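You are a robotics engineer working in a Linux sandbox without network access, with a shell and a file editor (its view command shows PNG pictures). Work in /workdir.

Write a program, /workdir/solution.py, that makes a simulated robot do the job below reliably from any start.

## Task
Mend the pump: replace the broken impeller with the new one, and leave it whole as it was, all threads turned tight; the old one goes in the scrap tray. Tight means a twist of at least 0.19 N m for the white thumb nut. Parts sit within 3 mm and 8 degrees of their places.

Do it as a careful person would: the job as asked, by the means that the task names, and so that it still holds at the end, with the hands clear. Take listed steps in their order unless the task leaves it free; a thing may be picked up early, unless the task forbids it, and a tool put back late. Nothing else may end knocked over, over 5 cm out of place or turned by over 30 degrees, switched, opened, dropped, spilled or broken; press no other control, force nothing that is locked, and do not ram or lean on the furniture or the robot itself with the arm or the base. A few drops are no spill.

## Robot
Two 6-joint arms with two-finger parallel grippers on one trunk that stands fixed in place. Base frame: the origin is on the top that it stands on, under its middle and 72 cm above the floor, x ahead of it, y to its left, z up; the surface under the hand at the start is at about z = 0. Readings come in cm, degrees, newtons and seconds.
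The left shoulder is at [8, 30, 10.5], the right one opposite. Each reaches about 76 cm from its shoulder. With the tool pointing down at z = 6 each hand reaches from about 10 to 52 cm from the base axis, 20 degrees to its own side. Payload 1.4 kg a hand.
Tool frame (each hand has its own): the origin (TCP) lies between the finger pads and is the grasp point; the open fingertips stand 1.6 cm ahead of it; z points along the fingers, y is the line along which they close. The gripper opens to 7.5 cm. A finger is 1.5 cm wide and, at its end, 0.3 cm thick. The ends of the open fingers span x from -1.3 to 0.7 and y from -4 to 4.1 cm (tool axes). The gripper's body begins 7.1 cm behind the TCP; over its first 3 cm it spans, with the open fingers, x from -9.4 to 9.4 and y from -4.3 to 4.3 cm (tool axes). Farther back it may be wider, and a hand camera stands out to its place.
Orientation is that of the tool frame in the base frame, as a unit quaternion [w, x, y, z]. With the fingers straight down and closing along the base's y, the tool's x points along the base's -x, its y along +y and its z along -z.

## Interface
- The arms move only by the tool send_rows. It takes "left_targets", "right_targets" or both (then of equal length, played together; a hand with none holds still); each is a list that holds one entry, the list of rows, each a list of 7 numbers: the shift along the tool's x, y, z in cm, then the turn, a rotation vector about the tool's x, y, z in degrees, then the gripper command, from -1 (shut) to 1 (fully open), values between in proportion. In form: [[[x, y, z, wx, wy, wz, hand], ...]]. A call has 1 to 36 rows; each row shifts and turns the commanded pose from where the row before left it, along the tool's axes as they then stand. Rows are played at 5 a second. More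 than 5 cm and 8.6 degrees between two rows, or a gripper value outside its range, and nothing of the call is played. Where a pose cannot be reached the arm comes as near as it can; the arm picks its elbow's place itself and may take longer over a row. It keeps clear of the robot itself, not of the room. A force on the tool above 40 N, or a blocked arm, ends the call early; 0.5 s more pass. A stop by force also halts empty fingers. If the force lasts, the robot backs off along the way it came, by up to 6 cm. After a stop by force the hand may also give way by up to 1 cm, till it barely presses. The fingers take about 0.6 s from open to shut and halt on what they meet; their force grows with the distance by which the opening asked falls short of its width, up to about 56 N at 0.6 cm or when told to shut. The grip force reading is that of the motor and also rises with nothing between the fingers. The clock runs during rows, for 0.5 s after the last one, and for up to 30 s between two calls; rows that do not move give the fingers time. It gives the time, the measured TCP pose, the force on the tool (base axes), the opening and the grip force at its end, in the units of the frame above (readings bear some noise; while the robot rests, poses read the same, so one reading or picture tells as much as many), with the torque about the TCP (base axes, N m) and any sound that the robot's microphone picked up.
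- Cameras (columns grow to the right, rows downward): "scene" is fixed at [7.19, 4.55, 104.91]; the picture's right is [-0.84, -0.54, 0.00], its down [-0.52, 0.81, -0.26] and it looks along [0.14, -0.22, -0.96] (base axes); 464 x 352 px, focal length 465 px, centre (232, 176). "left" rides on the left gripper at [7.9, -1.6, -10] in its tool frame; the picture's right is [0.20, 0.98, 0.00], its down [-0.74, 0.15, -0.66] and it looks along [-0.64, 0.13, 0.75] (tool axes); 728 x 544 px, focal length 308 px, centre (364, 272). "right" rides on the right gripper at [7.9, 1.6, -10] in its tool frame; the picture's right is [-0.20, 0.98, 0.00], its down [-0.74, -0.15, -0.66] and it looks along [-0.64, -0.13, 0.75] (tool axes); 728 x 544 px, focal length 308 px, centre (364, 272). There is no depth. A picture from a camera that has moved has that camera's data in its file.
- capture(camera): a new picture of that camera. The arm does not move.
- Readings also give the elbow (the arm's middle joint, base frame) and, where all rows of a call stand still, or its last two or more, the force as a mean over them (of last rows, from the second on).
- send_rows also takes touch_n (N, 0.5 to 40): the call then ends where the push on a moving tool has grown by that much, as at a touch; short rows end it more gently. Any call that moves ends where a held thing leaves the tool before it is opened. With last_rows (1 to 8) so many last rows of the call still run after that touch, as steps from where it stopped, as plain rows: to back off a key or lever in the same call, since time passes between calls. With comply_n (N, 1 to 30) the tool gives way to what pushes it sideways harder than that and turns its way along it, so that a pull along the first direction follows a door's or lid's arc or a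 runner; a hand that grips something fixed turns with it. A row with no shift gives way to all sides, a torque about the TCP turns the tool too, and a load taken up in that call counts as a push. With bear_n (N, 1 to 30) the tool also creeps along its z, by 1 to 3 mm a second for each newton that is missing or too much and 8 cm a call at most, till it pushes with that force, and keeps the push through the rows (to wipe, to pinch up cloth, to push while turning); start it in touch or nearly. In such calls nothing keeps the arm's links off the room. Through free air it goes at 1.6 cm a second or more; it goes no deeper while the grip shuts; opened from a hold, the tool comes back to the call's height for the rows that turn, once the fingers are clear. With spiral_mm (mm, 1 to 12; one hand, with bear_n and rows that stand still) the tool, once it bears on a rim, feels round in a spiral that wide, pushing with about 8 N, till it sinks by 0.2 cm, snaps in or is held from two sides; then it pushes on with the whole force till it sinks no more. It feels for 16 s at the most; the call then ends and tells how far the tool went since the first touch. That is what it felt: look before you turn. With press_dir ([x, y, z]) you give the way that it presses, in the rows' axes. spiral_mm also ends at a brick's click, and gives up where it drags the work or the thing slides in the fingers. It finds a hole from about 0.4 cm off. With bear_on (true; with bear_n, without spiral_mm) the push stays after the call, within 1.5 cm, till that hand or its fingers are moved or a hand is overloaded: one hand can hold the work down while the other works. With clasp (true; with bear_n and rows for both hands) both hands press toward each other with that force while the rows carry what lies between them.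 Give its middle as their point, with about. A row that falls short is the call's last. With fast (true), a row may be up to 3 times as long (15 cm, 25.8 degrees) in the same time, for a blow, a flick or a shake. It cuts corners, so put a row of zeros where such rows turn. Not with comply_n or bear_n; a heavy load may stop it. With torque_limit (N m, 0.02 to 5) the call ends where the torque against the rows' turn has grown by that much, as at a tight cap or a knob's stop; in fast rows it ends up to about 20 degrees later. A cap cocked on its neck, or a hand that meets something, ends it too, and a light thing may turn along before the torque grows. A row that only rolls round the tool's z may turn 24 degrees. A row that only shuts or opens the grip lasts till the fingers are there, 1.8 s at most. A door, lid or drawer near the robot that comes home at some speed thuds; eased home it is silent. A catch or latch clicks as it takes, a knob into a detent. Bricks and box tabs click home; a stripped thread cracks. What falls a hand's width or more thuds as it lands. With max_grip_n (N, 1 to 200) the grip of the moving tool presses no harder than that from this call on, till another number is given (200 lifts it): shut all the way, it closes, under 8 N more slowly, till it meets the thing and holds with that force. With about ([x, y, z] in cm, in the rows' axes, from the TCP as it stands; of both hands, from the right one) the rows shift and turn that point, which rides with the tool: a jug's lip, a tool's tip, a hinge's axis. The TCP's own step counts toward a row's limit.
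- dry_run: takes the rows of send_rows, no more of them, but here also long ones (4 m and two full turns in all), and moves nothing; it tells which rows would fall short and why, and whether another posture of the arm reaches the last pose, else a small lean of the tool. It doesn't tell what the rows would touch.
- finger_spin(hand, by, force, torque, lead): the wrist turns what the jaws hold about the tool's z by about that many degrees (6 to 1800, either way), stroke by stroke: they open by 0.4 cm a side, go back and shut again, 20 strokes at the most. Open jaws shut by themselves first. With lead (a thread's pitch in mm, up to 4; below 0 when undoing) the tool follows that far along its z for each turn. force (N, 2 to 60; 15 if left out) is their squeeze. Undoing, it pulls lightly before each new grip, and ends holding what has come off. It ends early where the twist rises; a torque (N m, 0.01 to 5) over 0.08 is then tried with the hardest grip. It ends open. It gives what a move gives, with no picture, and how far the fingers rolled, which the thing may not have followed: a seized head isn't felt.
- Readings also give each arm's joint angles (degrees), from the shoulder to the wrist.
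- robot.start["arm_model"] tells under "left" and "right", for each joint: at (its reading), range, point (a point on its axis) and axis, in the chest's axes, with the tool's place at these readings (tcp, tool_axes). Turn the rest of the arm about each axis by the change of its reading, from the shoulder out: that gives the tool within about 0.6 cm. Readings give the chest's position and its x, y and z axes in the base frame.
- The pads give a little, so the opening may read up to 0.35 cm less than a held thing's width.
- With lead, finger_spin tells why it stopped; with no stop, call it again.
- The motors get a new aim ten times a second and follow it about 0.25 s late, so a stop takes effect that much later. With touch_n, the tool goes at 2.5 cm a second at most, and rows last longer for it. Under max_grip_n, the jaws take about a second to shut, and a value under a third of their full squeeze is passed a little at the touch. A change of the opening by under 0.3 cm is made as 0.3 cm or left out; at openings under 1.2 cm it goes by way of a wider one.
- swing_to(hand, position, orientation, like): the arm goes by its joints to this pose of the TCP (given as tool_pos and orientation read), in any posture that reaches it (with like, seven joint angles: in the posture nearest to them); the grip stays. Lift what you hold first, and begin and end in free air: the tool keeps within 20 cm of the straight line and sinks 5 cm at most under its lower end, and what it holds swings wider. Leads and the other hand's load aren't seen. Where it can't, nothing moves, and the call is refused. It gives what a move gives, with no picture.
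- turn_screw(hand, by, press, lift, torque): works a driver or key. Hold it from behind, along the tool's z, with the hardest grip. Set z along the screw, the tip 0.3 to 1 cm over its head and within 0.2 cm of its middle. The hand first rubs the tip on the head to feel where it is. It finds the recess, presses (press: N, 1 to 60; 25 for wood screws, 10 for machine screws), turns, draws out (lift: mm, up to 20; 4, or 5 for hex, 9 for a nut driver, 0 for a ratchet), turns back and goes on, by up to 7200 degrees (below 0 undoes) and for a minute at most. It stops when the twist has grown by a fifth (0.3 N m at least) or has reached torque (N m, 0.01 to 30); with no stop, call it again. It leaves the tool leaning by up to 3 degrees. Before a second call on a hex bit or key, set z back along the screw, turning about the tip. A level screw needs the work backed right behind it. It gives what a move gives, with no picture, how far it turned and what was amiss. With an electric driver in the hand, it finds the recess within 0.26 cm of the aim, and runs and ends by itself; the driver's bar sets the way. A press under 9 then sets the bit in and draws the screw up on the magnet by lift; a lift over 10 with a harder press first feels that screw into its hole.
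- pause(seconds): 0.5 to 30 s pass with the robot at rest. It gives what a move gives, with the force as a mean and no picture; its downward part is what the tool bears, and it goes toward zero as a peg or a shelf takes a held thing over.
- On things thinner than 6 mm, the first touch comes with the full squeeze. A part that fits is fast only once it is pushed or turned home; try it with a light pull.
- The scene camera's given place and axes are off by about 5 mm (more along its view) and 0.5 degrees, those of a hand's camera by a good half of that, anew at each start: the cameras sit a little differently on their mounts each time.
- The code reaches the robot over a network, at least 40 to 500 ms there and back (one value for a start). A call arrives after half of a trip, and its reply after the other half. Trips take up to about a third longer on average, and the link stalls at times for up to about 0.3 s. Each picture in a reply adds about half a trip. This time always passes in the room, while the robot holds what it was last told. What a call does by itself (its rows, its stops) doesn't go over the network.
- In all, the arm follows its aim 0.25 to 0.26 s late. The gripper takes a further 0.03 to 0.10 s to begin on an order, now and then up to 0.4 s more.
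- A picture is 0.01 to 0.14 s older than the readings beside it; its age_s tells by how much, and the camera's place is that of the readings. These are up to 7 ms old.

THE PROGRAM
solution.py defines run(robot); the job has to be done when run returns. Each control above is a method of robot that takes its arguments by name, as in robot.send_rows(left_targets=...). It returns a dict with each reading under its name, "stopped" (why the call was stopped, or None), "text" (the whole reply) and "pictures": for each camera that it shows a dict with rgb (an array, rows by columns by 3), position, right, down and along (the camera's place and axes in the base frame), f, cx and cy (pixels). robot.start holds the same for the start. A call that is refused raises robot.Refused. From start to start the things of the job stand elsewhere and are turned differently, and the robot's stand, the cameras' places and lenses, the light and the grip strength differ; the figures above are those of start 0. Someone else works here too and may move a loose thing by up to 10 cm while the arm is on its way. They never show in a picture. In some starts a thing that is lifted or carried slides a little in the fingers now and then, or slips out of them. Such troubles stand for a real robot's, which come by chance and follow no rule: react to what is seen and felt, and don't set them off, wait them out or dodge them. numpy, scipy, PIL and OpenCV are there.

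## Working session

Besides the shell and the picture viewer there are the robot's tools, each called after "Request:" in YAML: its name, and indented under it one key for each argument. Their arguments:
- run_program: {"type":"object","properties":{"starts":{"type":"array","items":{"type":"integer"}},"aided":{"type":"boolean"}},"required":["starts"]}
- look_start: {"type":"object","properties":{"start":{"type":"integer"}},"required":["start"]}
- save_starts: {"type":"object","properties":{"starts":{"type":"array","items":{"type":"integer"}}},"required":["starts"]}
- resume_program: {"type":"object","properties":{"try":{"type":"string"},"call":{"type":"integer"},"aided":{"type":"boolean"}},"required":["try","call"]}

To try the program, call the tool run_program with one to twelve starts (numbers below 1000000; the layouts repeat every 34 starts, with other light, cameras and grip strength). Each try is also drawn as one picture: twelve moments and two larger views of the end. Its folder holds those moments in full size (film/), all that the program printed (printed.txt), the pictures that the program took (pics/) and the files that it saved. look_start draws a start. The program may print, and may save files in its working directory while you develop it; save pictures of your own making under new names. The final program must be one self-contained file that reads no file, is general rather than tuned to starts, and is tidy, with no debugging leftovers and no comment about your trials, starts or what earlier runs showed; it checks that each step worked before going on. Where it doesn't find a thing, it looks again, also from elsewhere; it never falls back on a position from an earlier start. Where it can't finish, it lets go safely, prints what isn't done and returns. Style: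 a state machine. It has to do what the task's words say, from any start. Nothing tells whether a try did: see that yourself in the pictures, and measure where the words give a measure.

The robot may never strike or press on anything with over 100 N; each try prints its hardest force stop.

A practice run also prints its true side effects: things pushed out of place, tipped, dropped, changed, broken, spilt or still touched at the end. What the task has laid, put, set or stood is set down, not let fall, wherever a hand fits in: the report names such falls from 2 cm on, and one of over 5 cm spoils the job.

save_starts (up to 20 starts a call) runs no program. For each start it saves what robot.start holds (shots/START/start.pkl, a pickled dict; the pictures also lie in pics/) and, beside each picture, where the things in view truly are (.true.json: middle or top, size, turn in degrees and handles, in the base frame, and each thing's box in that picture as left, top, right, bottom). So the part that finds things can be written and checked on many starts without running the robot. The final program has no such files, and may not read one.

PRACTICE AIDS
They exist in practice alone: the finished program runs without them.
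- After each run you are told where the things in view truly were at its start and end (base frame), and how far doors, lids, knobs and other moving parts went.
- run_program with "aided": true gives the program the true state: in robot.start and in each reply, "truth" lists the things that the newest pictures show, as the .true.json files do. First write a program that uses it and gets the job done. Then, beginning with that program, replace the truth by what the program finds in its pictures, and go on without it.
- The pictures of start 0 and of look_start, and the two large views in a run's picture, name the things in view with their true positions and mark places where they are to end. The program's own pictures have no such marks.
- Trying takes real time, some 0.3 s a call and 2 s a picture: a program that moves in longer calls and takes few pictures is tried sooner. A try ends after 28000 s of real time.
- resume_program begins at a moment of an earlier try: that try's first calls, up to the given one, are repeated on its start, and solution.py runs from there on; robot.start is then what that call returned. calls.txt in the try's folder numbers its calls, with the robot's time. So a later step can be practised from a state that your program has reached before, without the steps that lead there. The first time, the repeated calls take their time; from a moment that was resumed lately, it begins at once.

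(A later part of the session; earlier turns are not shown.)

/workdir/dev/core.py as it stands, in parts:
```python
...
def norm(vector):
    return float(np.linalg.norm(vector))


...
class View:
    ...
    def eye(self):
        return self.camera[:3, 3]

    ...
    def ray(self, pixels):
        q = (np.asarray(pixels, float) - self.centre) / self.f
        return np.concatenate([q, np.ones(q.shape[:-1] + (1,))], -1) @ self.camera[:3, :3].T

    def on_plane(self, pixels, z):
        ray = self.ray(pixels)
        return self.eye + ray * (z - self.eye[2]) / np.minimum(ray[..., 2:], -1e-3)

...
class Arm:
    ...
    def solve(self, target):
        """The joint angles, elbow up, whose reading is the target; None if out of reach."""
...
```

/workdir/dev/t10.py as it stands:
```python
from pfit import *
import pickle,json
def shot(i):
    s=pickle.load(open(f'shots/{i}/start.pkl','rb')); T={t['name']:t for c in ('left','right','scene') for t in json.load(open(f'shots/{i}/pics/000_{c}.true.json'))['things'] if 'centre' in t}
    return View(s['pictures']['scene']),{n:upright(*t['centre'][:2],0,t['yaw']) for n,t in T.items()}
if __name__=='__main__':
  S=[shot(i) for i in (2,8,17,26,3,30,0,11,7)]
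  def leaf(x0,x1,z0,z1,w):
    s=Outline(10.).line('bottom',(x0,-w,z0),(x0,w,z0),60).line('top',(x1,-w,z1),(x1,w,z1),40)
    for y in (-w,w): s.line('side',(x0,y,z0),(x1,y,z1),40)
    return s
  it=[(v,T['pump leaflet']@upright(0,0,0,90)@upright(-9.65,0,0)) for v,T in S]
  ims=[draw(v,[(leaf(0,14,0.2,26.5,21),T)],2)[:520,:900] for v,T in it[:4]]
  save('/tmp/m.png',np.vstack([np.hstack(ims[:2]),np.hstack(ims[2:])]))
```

View /tmp/m.png

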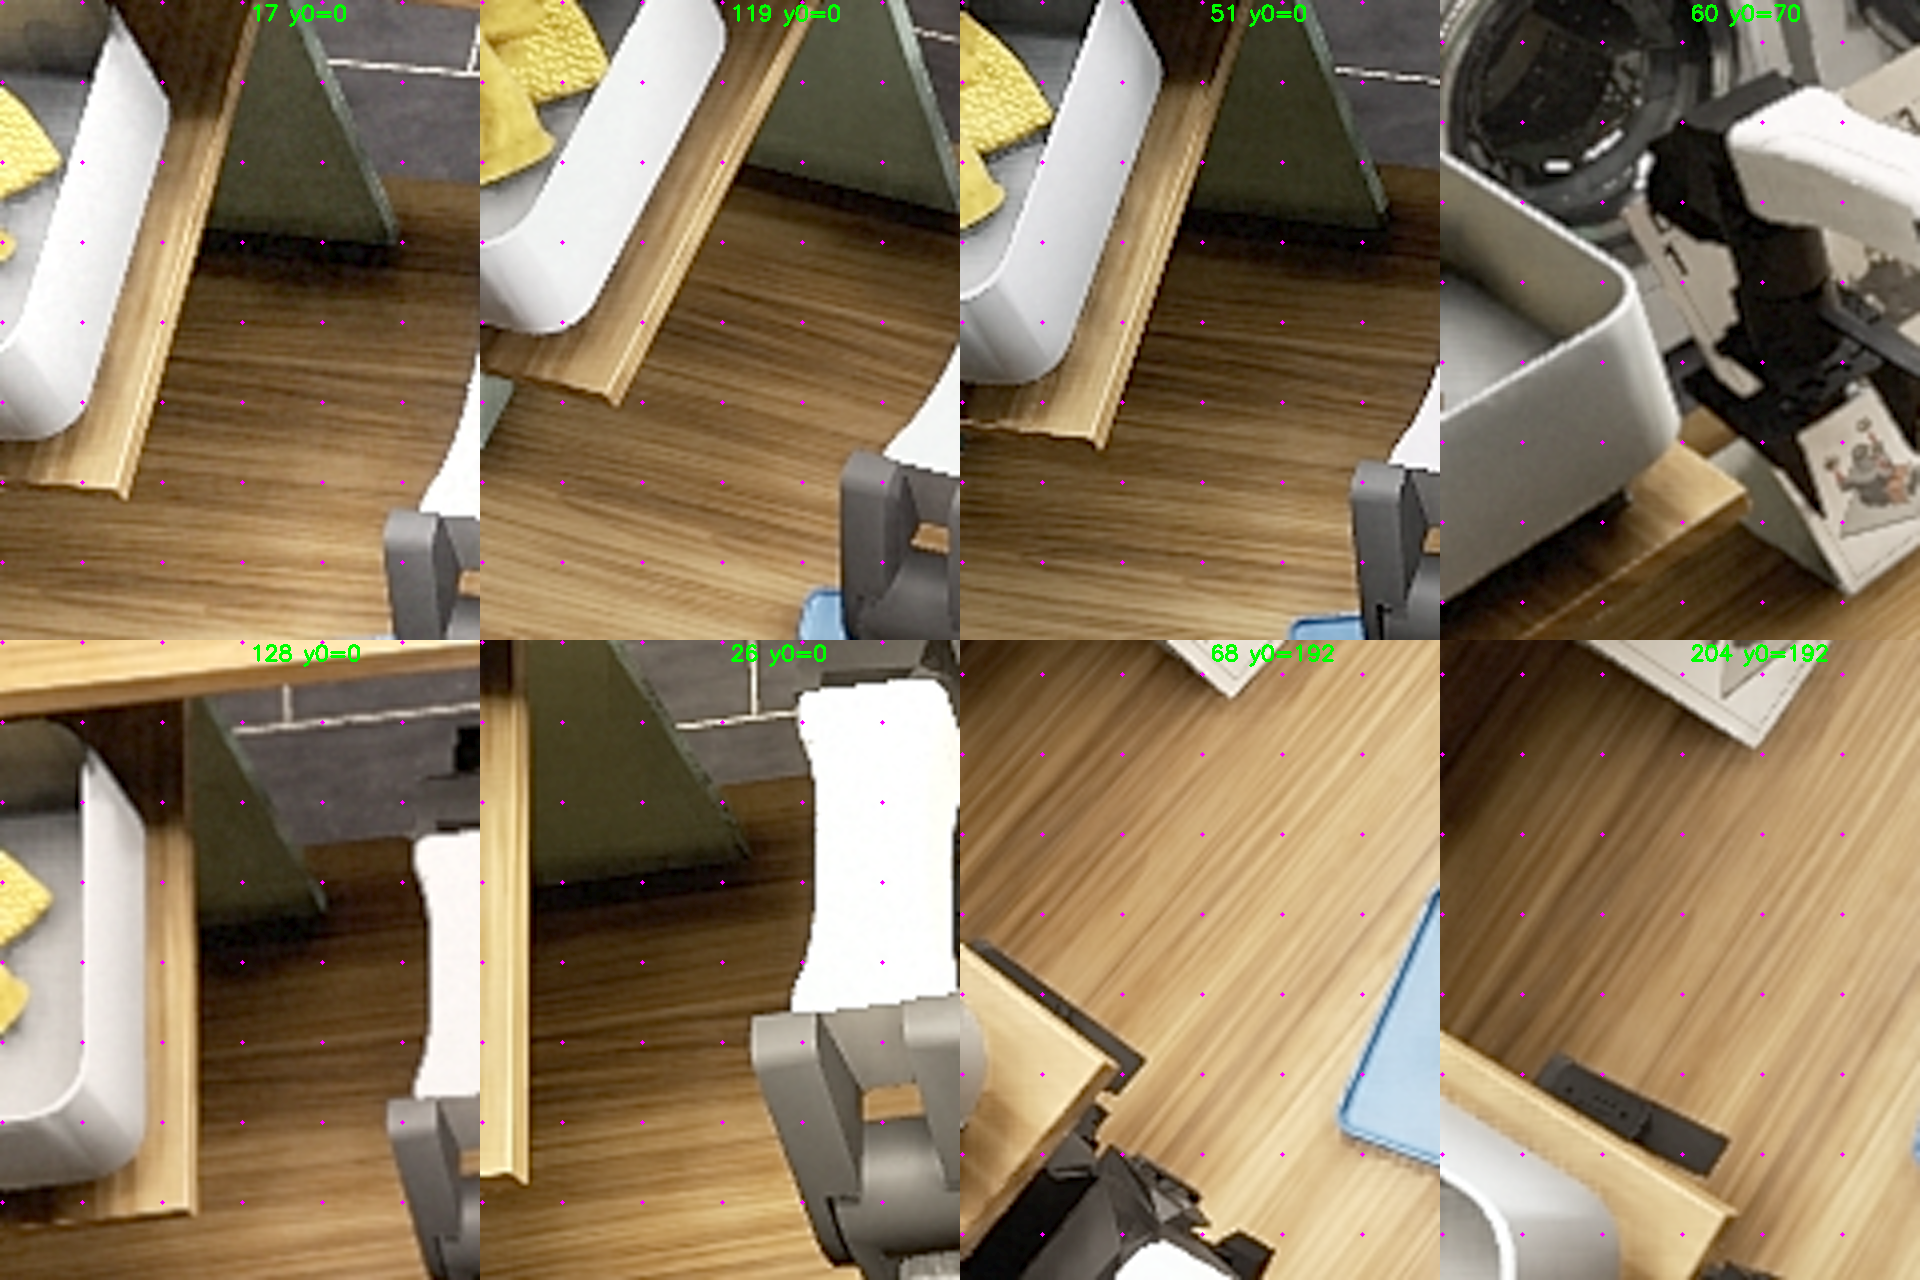

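```bash
cd /workdir; cat > dev/t15.py <<'E'
from t10 import *
P={17:(30.5,122.5),119:(32.8,99.5),51:(34,110),60:(76.8,193),128:(47.3,142),26:(10.5,134),68:(37.5,298.5),204:(73,335)}
for g in ((26,60,128),(17,51,119),(68,204)):
    A=np.zeros((3,3)); b=np.zeros(3)
    for i in g:
        v,T=shot(i); d=v.ray(np.array(P[i])-.5); d/=norm(d); M=np.eye(3)-np.outer(d,d); A+=M; b+=M@v.eye
    X=np.linalg.solve(A,b); print(g,X,'leaf',T['pump leaflet'][:2,3],'blue',T['blue spares tray'][:2,3],'pump',T['drain pump body'][:2,3],'scrap',T['scrap tray'][:2,3])
    for i in g:
        v,T=shot(i); print('   ',i,v.eye,[v.on_plane(np.array(P[i])-.5,z) for z in (38,42)])
v,T=shot(17); print('green corner',v.on_plane(np.array([98,60.5]),0),'shelf far',v.on_plane(np.array([62,0]),40))
v,T=shot(26); print('green corner',v.on_plane(np.array([66.5,54]),0),'shelf far',v.on_plane(np.array([10,5]),40))
for i in range(34):
    v,T=shot(i); L=T['pump leaflet'][:2,3]; print(i,L,T['blue spares tray'][:2,3]-L,T['drain pump body'][:2,3]-L,T['scrap tray'][:2,3]-L,end='\n' if i%2 else '   |  ')
E
python3 dev/t15.py
```

```text
(26, 60, 128) [21.48 47.55 34.6 ] leaf [52.7 10.4] blue [20.1 37.7] pump [15.5 14.2] scrap [ 18.9 -16.9]
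    26 [-13.52  12.59 103.26] [array([19.7, 45.1, 38. ]), array([17.67, 43.11, 42.  ])]
    60 [-43.35  80.42  99.17] [array([17.8 , 49.11, 38.  ]), array([13.8 , 51.16, 42.  ])]
    128 [-23.98  11.75 136.8 ] [array([20.23, 47.29, 38.  ]), array([18.44, 45.85, 42.  ])]
(17, 51, 119) [21.17 47.43 45.26] leaf [59.4 13.9] blue [25.7 44.4] pump [35.1 18.8] scrap [25.8 -9.8]
    17 [-18.13   2.86 132.55] [array([24.09, 51.41, 38.  ]), array([22.3 , 49.36, 42.  ])]
    51 [-22.58   0.63 130.59] [array([24.97, 51.14, 38.  ]), array([22.92, 48.95, 42.  ])]
    119 [-18.58  -6.1  131.53] [array([24.77, 51.95, 38.  ]), array([22.92, 49.46, 42.  ])]
(68, 204) [24.29 22.   39.36] leaf [ 58.2 -14.3] blue [24.2 13.2] pump [ 21.7 -16. ] scrap [ 22.7 -38. ]
    68 [-1.69 16.42 99.99] [array([24.86, 22.11, 38.  ]), array([23.15, 21.74, 42.  ])]
    204 [  6.35  11.36 103.47] [array([24.68, 22.25, 38.  ]), array([23.56, 21.58, 42.  ])]
green corner [64.79 54.75  0.  ] shelf far [55.22 50.87 40.  ]
green corner [61.25 48.25 -0.  ] shelf far [44.14 44.15 40.  ]
0 [ 58.2 -14.3] [-34.   27.5] [-36.5  -1.7] [-35.5 -23.7]   |  1 [59.7 -2. ] [-35.3  25.9] [-41.5  -4.4] [-37.2 -29.7]
2 [57.6  4.4] [-34.   29.6] [-42.7  -2.1] [-32.6 -26.3]   |  3 [58.4 -3.6] [-34.5  27.3] [-31.7  -3. ] [-35.5 -25.9]
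4 [ 57.5 -15.8] [-31.7  30. ] [-34.4   1.9] [-33.6 -25.7]   |  5 [56.8 -3.5] [-31.2  25.7] [-39.1  -1.2] [-32.4 -26. ]
6 [59.7 -5.5] [-34.8  27.5] [-39.5   1.1] [-36.9 -24.3]   |  7 [ 56.5 -11.7] [-32.7  24.7] [-26.7  -2.6] [-31.  -26.9]
8 [59.7 16.6] [-34.   27.8] [-35.6   3. ] [-35.8 -26.2]   |  9 [58.3 -4.8] [-33.2  27.1] [-39.    1.2] [-33.2 -27.4]
10 [56.7 -4.2] [-32.7  26.8] [-31.   -3.5] [-33.5 -27.4]   |  11 [ 57.  -15.4] [-33.1  28.4] [-32.9   2.2] [-34.8 -25.8]
12 [ 56.5 -14.6] [-31.6  28.2] [-24.1   0. ] [-31.5 -27.3]   |  13 [ 56.2 -12.2] [-30.5  25.6] [-29.2   0.7] [-32.3 -29. ]
14 [57.8 -2.7] [-33.1  25.7] [-32.9  -4. ] [-34.3 -25.5]   |  15 [ 58.6 -15.3] [-32.6  29.1] [-29.3   0.2] [-36.5 -26. ]
16 [ 57.  -14.8] [-31.5  28.5] [-26.8   3.2] [-34.4 -25.8]   |  17 [59.4 13.9] [-33.7  30.5] [-24.3   4.9] [-33.6 -23.7]
18 [57.5 -8. ] [-32.9  25.9] [-25.    1.5] [-34.  -26.9]   |  19 [ 58.3 -11.9] [-33.9  26.1] [-35.7  -5.4] [-36.  -28.6]
20 [56.6 -8.6] [-32.7  26.7] [-35.7   0.8] [-34.7 -25.8]   |  21 [ 57.7 -13.9] [-33.9  27.8] [-36.4   2.4] [-32.9 -28.1]
22 [56.2 -0.7] [-30.1  27.8] [-38.1  -2.6] [-32.9 -22.9]   |  23 [56.  -7.1] [-29.9  26.3] [-33.9  -2.4] [-30.2 -26.5]
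24 [58.7 -5.4] [-32.9  29.5] [-28.1  -3.8] [-33.8 -24.2]   |  25 [ 59.7 -13.1] [-35.6  27. ] [-32.4   0.3] [-37.4 -27.4]
26 [52.7 10.4] [-32.6  27.3] [-37.2   3.8] [-33.8 -27.3]   |  27 [59.2 -4.9] [-33.   29.3] [-33.1  -2.9] [-36.3 -26.6]
28 [59.6 -4.2] [-34.1  28.6] [-34.6  -0.8] [-35.1 -25.2]   |  29 [57.3 -5.1] [-33.9  28.1] [-35.8  -0.1] [-31.4 -24. ]
30 [57.4 14.1] [-33.7  29.3] [-27.    4.1] [-33.  -23.7]   |  31 [58.4 -5.2] [-33.2  28.5] [-32.5   1. ] [-34.3 -23. ]
32 [ 58.6 -13.4] [-33.3  28. ] [-39.9   3.6] [-34.7 -27.7]   |  33 [ 56.5 -13.6] [-33.2  26.9] [-20.7  -2.5] [-33.4 -25.8]
```

```bash
cd /workdir; wc -l src/*.py dev/*.py; cat build.sh
```

```text
    93 src/a_geometry.py
   289 src/b_vision.py
    80 src/c_shapes.py
   204 src/d_arm.py
   155 src/e_bench.py
   498 src/f_worker.py
   191 src/g_job.py
    18 dev/base.py
     1 dev/blob.py
  1510 dev/core.py
    60 dev/hook.py
  1570 dev/lib.py
    16 dev/mont.py
     1 dev/one.py
    18 dev/ortho.py
    31 dev/pfit.py
     2 dev/res.py
    36 dev/t1.py
    14 dev/t10.py
    11 dev/t11.py
    22 dev/t12.py
     8 dev/t13.py
    10 dev/t14.py
    13 dev/t15.py
    10 dev/t2.py
    52 dev/t3.py
    39 dev/t4.py
    43 dev/t5.py
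    36 dev/t6.py
    21 dev/t7.py
    26 dev/t8.py
    32 dev/t9.py
   102 dev/vis0.py
    13 dev/x1.py
    32 dev/x2.py
    27 dev/x3.py
    50 dev/x4.py
    15 dev/x5.py
    22 dev/x6.py
    28 dev/x7.py
    17 dev/xa.py
    18 dev/xc.py
  5434 total
#!/bin/bash
# ./build.sh            -> final solution.py (log lines stripped)
# ./build.sh x1 x2 ...  -> dev solution.py (core + hook + dev files)
cd /workdir
cat src/*.py > dev/core.py
cat dev/core.py dev/hook.py > dev/lib.py
if [ $# -gt 0 ]; then cat dev/lib.py > solution.py; for f in "$@"; do cat dev/$f.py >> solution.py; done
else grep -vE '^\s*log\(' dev/core.py | python3 -c "import sys;print(sys.stdin.read().rstrip())" > solution.py; fi
python3 -c "import ast;ast.parse(open('solution.py').read())"
```

```bash
cd /workdir; cat src/a_geometry.py src/b_vision.py
```

```text
import cv2
import numpy as np
from scipy.optimize import least_squares
from scipy.spatial.transform import Rotation


# ---------------------------------------------------------------- geometry
# Lengths are in cm, angles in degrees, poses are 4 x 4 matrices.

def pose(position=(0, 0, 0), turn=(0, 0, 0)):
    """The pose with this position and this rotation vector."""
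    T = np.eye(4)
    T[:3, :3] = Rotation.from_rotvec(np.radians(turn)).as_matrix()
    T[:3, 3] = position
    return T


def upright(x, y, z, yaw=0.0):
    return pose((x, y, z), (0, 0, yaw))


def inv(T):
    out = np.eye(4)
    out[:3, :3] = T[:3, :3].T
    out[:3, 3] = -T[:3, :3].T @ T[:3, 3]
    return out


def apply(T, points):
    return np.asarray(points, float) @ T[:3, :3].T + T[:3, 3]


def turn_of(T):
    return np.degrees(Rotation.from_matrix(T[:3, :3]).as_rotvec())


def yaw_of(T):
    return float(np.degrees(np.arctan2(T[1, 0] - T[0, 1], T[0, 0] + T[1, 1])))


def tilt_of(T):
    return float(np.degrees(np.arccos(np.clip(T[2, 2], -1, 1))))


def wrap(angle, period=360.0):
    return (angle + period / 2) % period - period / 2


def bearing(vector):
    return float(np.degrees(np.arctan2(vector[1], vector[0])))


def polar(radius, angle):
    return radius * np.array([np.cos(np.radians(angle)), np.sin(np.radians(angle))])


def shifted(T, shift):
    """T moved along the base's axes."""
    return pose(shift) @ T


def nudged(T, step, about=(0, 0, 0)):
    """T shifted by step[:3] and turned by step[3:], in its own axes, about one of its points."""
    return T @ pose(np.add(about, step[:3]), step[3:]) @ pose(np.negative(about))


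def offset(A, B):
    """Shift and turn that take A to B, in A's axes."""
    D = inv(A) @ B
    return np.concatenate([D[:3, 3], turn_of(D)])


def norm(vector):
    return float(np.linalg.norm(vector))


FLIP = pose(turn=(0, 180, 0))


def pointing_down(x, y, z, yaw):
    """A tool pose with the fingers down; the hand's camera looks out along the bearing yaw."""
    return upright(x, y, z, yaw) @ FLIP


# Leaning by 15 degrees keeps the fingers' slanted backs clear of the pump and eases the wrist.
LEANING = pose((-0.38, 0, 1.70), (0, -15, 0)) @ FLIP


def gripping(x, y, z, yaw):
    """A leaning tool pose with the pads round the upright line (x, y) and the tips at height z."""
    return upright(x, y, z, yaw) @ LEANING


# ---------------------------------------------------------------- outlines in pictures

class Outline:
    """Points and tangents along a thing's edges, and upright cylinders that may hide them."""

    def __init__(self, middle=0.0):
        self.points = np.zeros((0, 3))
        self.tangents = np.zeros((0, 3))
        self.flanks = np.zeros(0)  # how far a point stands aside from its axis, as seen by the eye
        self.names = np.zeros(0, object)
        self.solids = []
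        self.middle = np.array([0, 0, middle], float)

    def add(self, name, points, tangents, flanks=0.0):
        self.points = np.vstack([self.points, points])
        self.tangents = np.vstack([self.tangents, tangents])
        self.flanks = np.concatenate([self.flanks, np.zeros(len(points)) + flanks])
        self.names = np.concatenate([self.names, np.full(len(points), name, object)])
        return self

    def ring(self, name, centre, radius, count, arc=(0, 360)):
        a = np.radians(arc[0] + (np.arange(count) + 0.5) / count * (arc[1] - arc[0]))
        rim = np.stack([np.cos(a), np.sin(a), 0 * a], 1)
        return self.add(name, np.add(centre, radius * rim), np.cross([0, 0, 1], rim))

    def line(self, name, a, b, count, flank=0.0):
        a, b = np.array(a, float), np.array(b, float)
        t = (np.arange(count)[:, None] + 0.5) / count
        return self.add(name, a + t * (b - a), np.tile((b - a) / norm(b - a), (count, 1)), flank)

    def box(self, name, x0, x1, y0, y1, z, spacing, corner=0.0):
        for y in (y0, y1):
            self.line(name, (x0 + corner, y, z), (x1 - corner, y, z), int((x1 - x0) / spacing))
        for x in (x0, x1):
            self.line(name, (x, y0 + corner, z), (x, y1 - corner, z), int((y1 - y0) / spacing))
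        return self

    def solid(self, x, y, radius, low, high):
        self.solids.append((x, y, radius, low, high))
        return self

    def pillar(self, name, x, y, radius, low, high, count):
        """An upright cylinder and its two flanks."""
        for flank in (-radius, radius):
            self.line(name, (x, y, low), (x, y, high), count, flank)
        return self.solid(x, y, radius - 0.04, low, high)

    def join(self, other, place, prefix="", edges=True):
        if edges:
            self.add(prefix + other.names, apply(place, other.points), other.tangents @ place[:3, :3].T, other.flanks)
        for x, y, radius, low, high in other.solids:
            x, y, z = apply(place, (x, y, 0))
            self.solid(x, y, radius, low + z, high + z)
        return self

    def seen_from(self, eye):
        sight = eye[:2] - self.points[:, :2]
        reach = np.maximum(np.linalg.norm(sight, axis=1), 1e-6)
        sine = np.clip(self.flanks / reach, -1, 1)[:, None]
        aside = (sight[:, ::-1] * (-1, 1) * np.sqrt(1 - sine ** 2) + sight * sine) / reach[:, None]
        return self.points + np.pad(aside * self.flanks[:, None], ((0, 0), (0, 1)))


def behind_cylinders(points, eye, solids):
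    sight = eye - points
    hidden = np.zeros(len(points), bool)
    flat = sight[:, :2]
    rise = np.maximum(sight[:, 2], 1e-6)
    for x, y, radius, low, high in solids:
        first = np.maximum((low - points[:, 2]) / rise, 0.003)
        last = np.minimum((high - points[:, 2]) / rise, 1.0)
        start = points[:, :2] - (x, y)
        t = -(start * flat).sum(1) / ((flat * flat).sum(1) + 1e-9)
        t = np.clip(t, first, np.maximum(first, last))
        hidden |= (last > first) & (np.linalg.norm(start + t[:, None] * flat, axis=1) < radius)
    return hidden


def behind_fingers(points, eye, gap):
    """Which points (tool axes) the fingers or the gripper's body hide from the eye."""
    hidden = np.zeros(len(points), bool)
    sight = eye - points
    pieces = [[(0, 0, 1, -6.3), (1, 0, 0, 1.5)]]
    for side in (-1, 1):
        common = [(1, 0, 0, 0.7), (0, -side, 0, 0.05 - gap / 2), (0, 0, 1, 1.7), (-1, 0, 0.95, 2.1)]
        pieces.append(common + [(0, side, 0.2, gap / 2 + 0.66)])
        pieces.append(common + [(0, side, 0.43, gap / 2 + 0.36), (0, 0, 1, -0.8)])
    for planes in pieces:
        planes = np.array(planes, float)
        room = planes[:, 3] - points @ planes[:, :3].T
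        rate = sight @ planes[:, :3].T
        t = room / np.where(np.abs(rate) < 1e-9, 1e-9, rate)
        enter = np.where(rate < 0, t, 0).max(1)
        leave = np.where(rate >= 0, t, 1).min(1)
        hidden |= leave > np.maximum(enter, 0) + 0.002
    return hidden


class Fit:
    """Where a thing was found, and the share of its visible outline that lies on edges."""

    def __init__(self, place, names, hits, support):
        self.place, self.names, self.hits, self.support = place, names, hits, support
        self.count = len(hits)
        self.score = float(hits.mean()) if len(hits) else 0.0

    def share(self, prefix):
        chosen = np.array([name.startswith(prefix) for name in self.names], bool)
        return float(self.hits[chosen].mean()) if chosen.any() else 0.0


class View:
    """A picture with its camera's pose; for a hand's camera also the tool's pose and opening."""

    def __init__(self, picture, camera=None, tool=None, gap=None):
        self.rgb = np.ascontiguousarray(picture["rgb"])
        self.camera = camera_pose(picture) if camera is None else camera
        self.tool, self.gap = tool, gap
        self.f = picture["f"]
        self.centre = np.array([picture["cx"], picture["cy"]]) - 0.5
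        self.size = np.array(self.rgb.shape[1::-1])
        self.smooth = cv2.GaussianBlur(self.rgb.astype(np.float32), (0, 0), 0.8)
        toned = 16 * np.sqrt(self.smooth + 12)
        self.gx = cv2.Sobel(toned, cv2.CV_32F, 1, 0) / 8
        self.gy = cv2.Sobel(toned, cv2.CV_32F, 0, 1) / 8
        self.maps = {}

    @property
    def eye(self):
        return self.camera[:3, 3]

    def project(self, points):
        q = (np.asarray(points) - self.eye) @ self.camera[:3, :3]
        return self.centre + self.f * q[..., :2] / np.maximum(q[..., 2:], 0.1)

    def ray(self, pixels):
        q = (np.asarray(pixels, float) - self.centre) / self.f
        return np.concatenate([q, np.ones(q.shape[:-1] + (1,))], -1) @ self.camera[:3, :3].T

    def on_plane(self, pixels, z):
        ray = self.ray(pixels)
        return self.eye + ray * (z - self.eye[2]) / np.minimum(ray[..., 2:], -1e-3)

    def shows(self, points):
        """Which points lie in the picture and clear of the hand."""
        pixels = self.project(points)
        seen = ((pixels > 3) & (pixels < self.size - 4)).all(1)
        if self.tool is not None:
            back = inv(self.tool)
            seen &= ~behind_fingers(apply(back, points), apply(back, self.eye), self.gap)
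        return seen

    def hues(self, points):
        """The logarithms of red to green and of blue to green at a list or grid of points."""
        pixels = self.project(points).astype(np.float32)
        colours = np.log(cv2.remap(self.smooth, pixels.reshape(len(pixels), -1, 2), None, cv2.INTER_LINEAR) + 10)
        return (colours[..., ::2] - colours[..., 1:2]).reshape(pixels.shape)

    def trace(self, outline, place):
        """The visible points of an outline: their names, places, pixels and normals in the picture."""
        eye = apply(inv(place), self.eye)
        points = outline.seen_from(eye)
        seen = self.shows(apply(place, points)) & ~behind_cylinders(points, eye, outline.solids)
        points = points[seen]
        pixels = self.project(apply(place, points))
        along = self.project(apply(place, points + 0.01 * outline.tangents[seen])) - pixels
        along /= np.linalg.norm(along, axis=1, keepdims=True) + 1e-12
        return outline.names[seen], points, pixels, along[:, ::-1] * (-1, 1)

    def edge_maps(self, spread):
        """For twelve directions: how clear an edge lies within about spread pixels."""
        if spread not in self.maps:
            xx, yy, xy = ((a * b).mean(2) for a, b in
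                          ((self.gx, self.gx), (self.gy, self.gy), (self.gx, self.gy)))
            maps = []
            for angle in np.arange(12) * np.pi / 12:
                c, s = np.float32(np.cos(angle)), np.float32(np.sin(angle))
                across = np.maximum(c * c * xx + 2 * c * s * xy + s * s * yy, 0)
                edge = np.maximum(np.sqrt(across) - 1.5 * np.sqrt(np.maximum(xx + yy - across, 0)), 0)
                edge = cv2.dilate(edge / (edge + 3.5), np.ones((spread, spread), np.uint8))
                maps.append(cv2.GaussianBlur(edge, (0, 0), spread / 2))
            self.maps[spread] = np.array(maps)
        return self.maps[spread]

    def nearest_edges(self, pixels, normals, reach):
        """How far along each normal the likeliest edge lies, and how clear it is (0 to 1)."""
        steps = np.arange(-reach - 0.5, reach + 0.51, 0.5)
        grid = (pixels[:, None] + steps[:, None] * normals[:, None]).astype(np.float32)
        gx, gy = (cv2.remap(g, grid, None, cv2.INTER_CUBIC) for g in (self.gx, self.gy))
        nx, ny = normals[:, 0, None, None], normals[:, 1, None, None]
        across = np.sqrt(((gx * nx + gy * ny) ** 2).mean(2))
        along = np.sqrt(((gy * nx - gx * ny) ** 2).mean(2))
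        mid = across[:, 1:-1]
        peak = (mid >= across[:, :-2]) & (mid > across[:, 2:]) & (mid > 2 * along[:, 1:-1]) & (mid > 1.2)
        merit = peak * mid / (mid + 5) * np.exp(-(steps[1:-1] / reach) ** 2)
        best, rows = merit.argmax(1) + 1, np.arange(len(pixels))
        a, b, c = (across[rows, best + k] for k in (-1, 0, 1))
        between = np.clip(0.5 * (a - c) / (a - 2 * b + c - 1e-9), -1, 1)
        return steps[best] + 0.5 * between, (merit.max(1) > 0) * b / (b + 5)

    def refine(self, outline, place, prior, sigma, reaches=(4, 3, 2, 1.5)):
        """Draw an outline onto the picture's edges; sigma is how far it may lie from the prior."""
        about = pose(outline.middle)
        stiffness = 1 / np.square(sigma)
        small = np.array([1e-3] * 3 + [1e-2] * 3)
        for reach in reaches:
            _, points, pixels, normals = self.trace(outline, place)
            if len(points) < 8:
                break
            away, weight = self.nearest_edges(pixels, normals, reach)
            goal = pixels + away[:, None] * normals

            def miss(T):
                return ((self.project(apply(T, points)) - goal) * normals).sum(1)

            slope = np.stack([(miss(nudged(place, d, outline.middle)) - miss(place)) / d.sum()
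                              for d in np.diag(small)], 1)
            for _ in range(4):
                error = miss(place)
                w = weight / (1 + (error / (0.35 * reach)) ** 2) ** 2
                drift = offset(prior @ about, place @ about)
                step = np.linalg.solve(slope.T @ (slope * w[:, None]) + np.diag(stiffness),
                                       -slope.T @ (w * error) - stiffness * drift)
                place = nudged(place, step, outline.middle)
        return self.judge(outline, place)

    def judge(self, outline, place):
        names, _, pixels, normals = self.trace(outline, place)
        if len(names) < 8:
            return Fit(place, [], np.zeros(0, bool), 0.0)
        away, weight = self.nearest_edges(pixels, normals, 1.5)
        support = float(np.mean(np.sqrt(weight) * np.exp(-(away / 1.0) ** 2)))
        return Fit(place, names, (weight > 0) & (np.abs(away) < 1.0), support)

    def candidates(self, outline, guesses, reach, spread=3, each=1, least=12):
        """Slide the outline over the picture from each guess; the best poses come first."""
        reach, stride = int(reach), 2 if reach > 20 and spread > 2 else 1
        maps = np.pad(self.edge_maps(spread), ((0, 0), (reach, reach), (reach, reach)))
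        found = []
        for guess in guesses:
            _, _, pixels, normals = self.trace(outline, guess)
            if len(pixels) < 12:
                continue
            bins = np.round(np.arctan2(normals[:, 1], normals[:, 0]) * 12 / np.pi).astype(int) % 12
            total = sum(maps[k, y:y + 2 * reach + 1:stride, x:x + 2 * reach + 1:stride]
                        for k, (x, y) in zip(bins, np.round(pixels).astype(int))) / max(len(pixels), least)
            middle = apply(guess, outline.middle)
            for _ in range(each):
                row, column = np.unravel_index(total.argmax(), total.shape)
                ray = self.ray(self.project(middle) + stride * np.array([column, row]) - reach)
                rise = guess[:3, 2]
                moved = self.eye + ray * ((middle - self.eye) @ rise) / (ray @ rise)
                found.append((float(total[row, column]), shifted(guess, moved - middle)))
                cv2.circle(total, (int(column), int(row)), 5 // stride + 1, 0, -1)
        return [place for _, place in sorted(found, key=lambda item: -item[0])]

    def find(self, outline, prior, sigma, reach, variants=((0,) * 6,), tries=4, each=1):
        """The best fit of an outline within reach pixels of the prior and its variants."""
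        guesses = [nudged(prior, np.array(v, float), outline.middle) for v in variants]
        starts = self.candidates(outline, guesses, reach, each=each)[:tries]
        if 0 < reach < 20:
            starts.append(prior)
        fits = [self.refine(outline, start, prior, sigma) for start in starts]
        return max(fits, key=lambda fit: fit.support, default=self.judge(outline, prior))

    def hunt(self, outline, spots, spacing, z, yaws, sigma, tries=10, each=1):
        """Fits of an upright outline anywhere near the spots, at any of the yaws; the best come first."""
        guesses = [upright(*spot, z, yaw) for spot in spots for yaw in yaws]
        nearest = min(norm(self.eye - (*spot, z)) for spot in spots)
        reach = min(0.6 * spacing * self.f / nearest, 60)
        starts = self.candidates(outline, guesses, reach, each=each, least=0.45 * len(outline.points))[:tries]
        return sorted((self.refine(outline, start, start, sigma) for start in starts), key=lambda fit: -fit.support)


def grid(xs, ys, spacing):
    return [np.array([x, y]) for x in np.arange(xs[0], xs[1] + 0.1, spacing)
            for y in np.arange(ys[0], ys[1] + 0.1, spacing)]


def camera_pose(picture):
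    axes = np.array([picture["right"], picture["down"], picture["along"]], float).T
    return pose(picture["position"], np.degrees(Rotation.from_matrix(axes).as_rotvec()))


def spread_over(z=(0,), tilt=(0,), yaw=(0,)):
    """Steps for View.find: every mix of these heights, tilts and turns."""
    return [(0, 0, dz, a, b, c) for dz in z for a in tilt for b in tilt for c in yaw]
```

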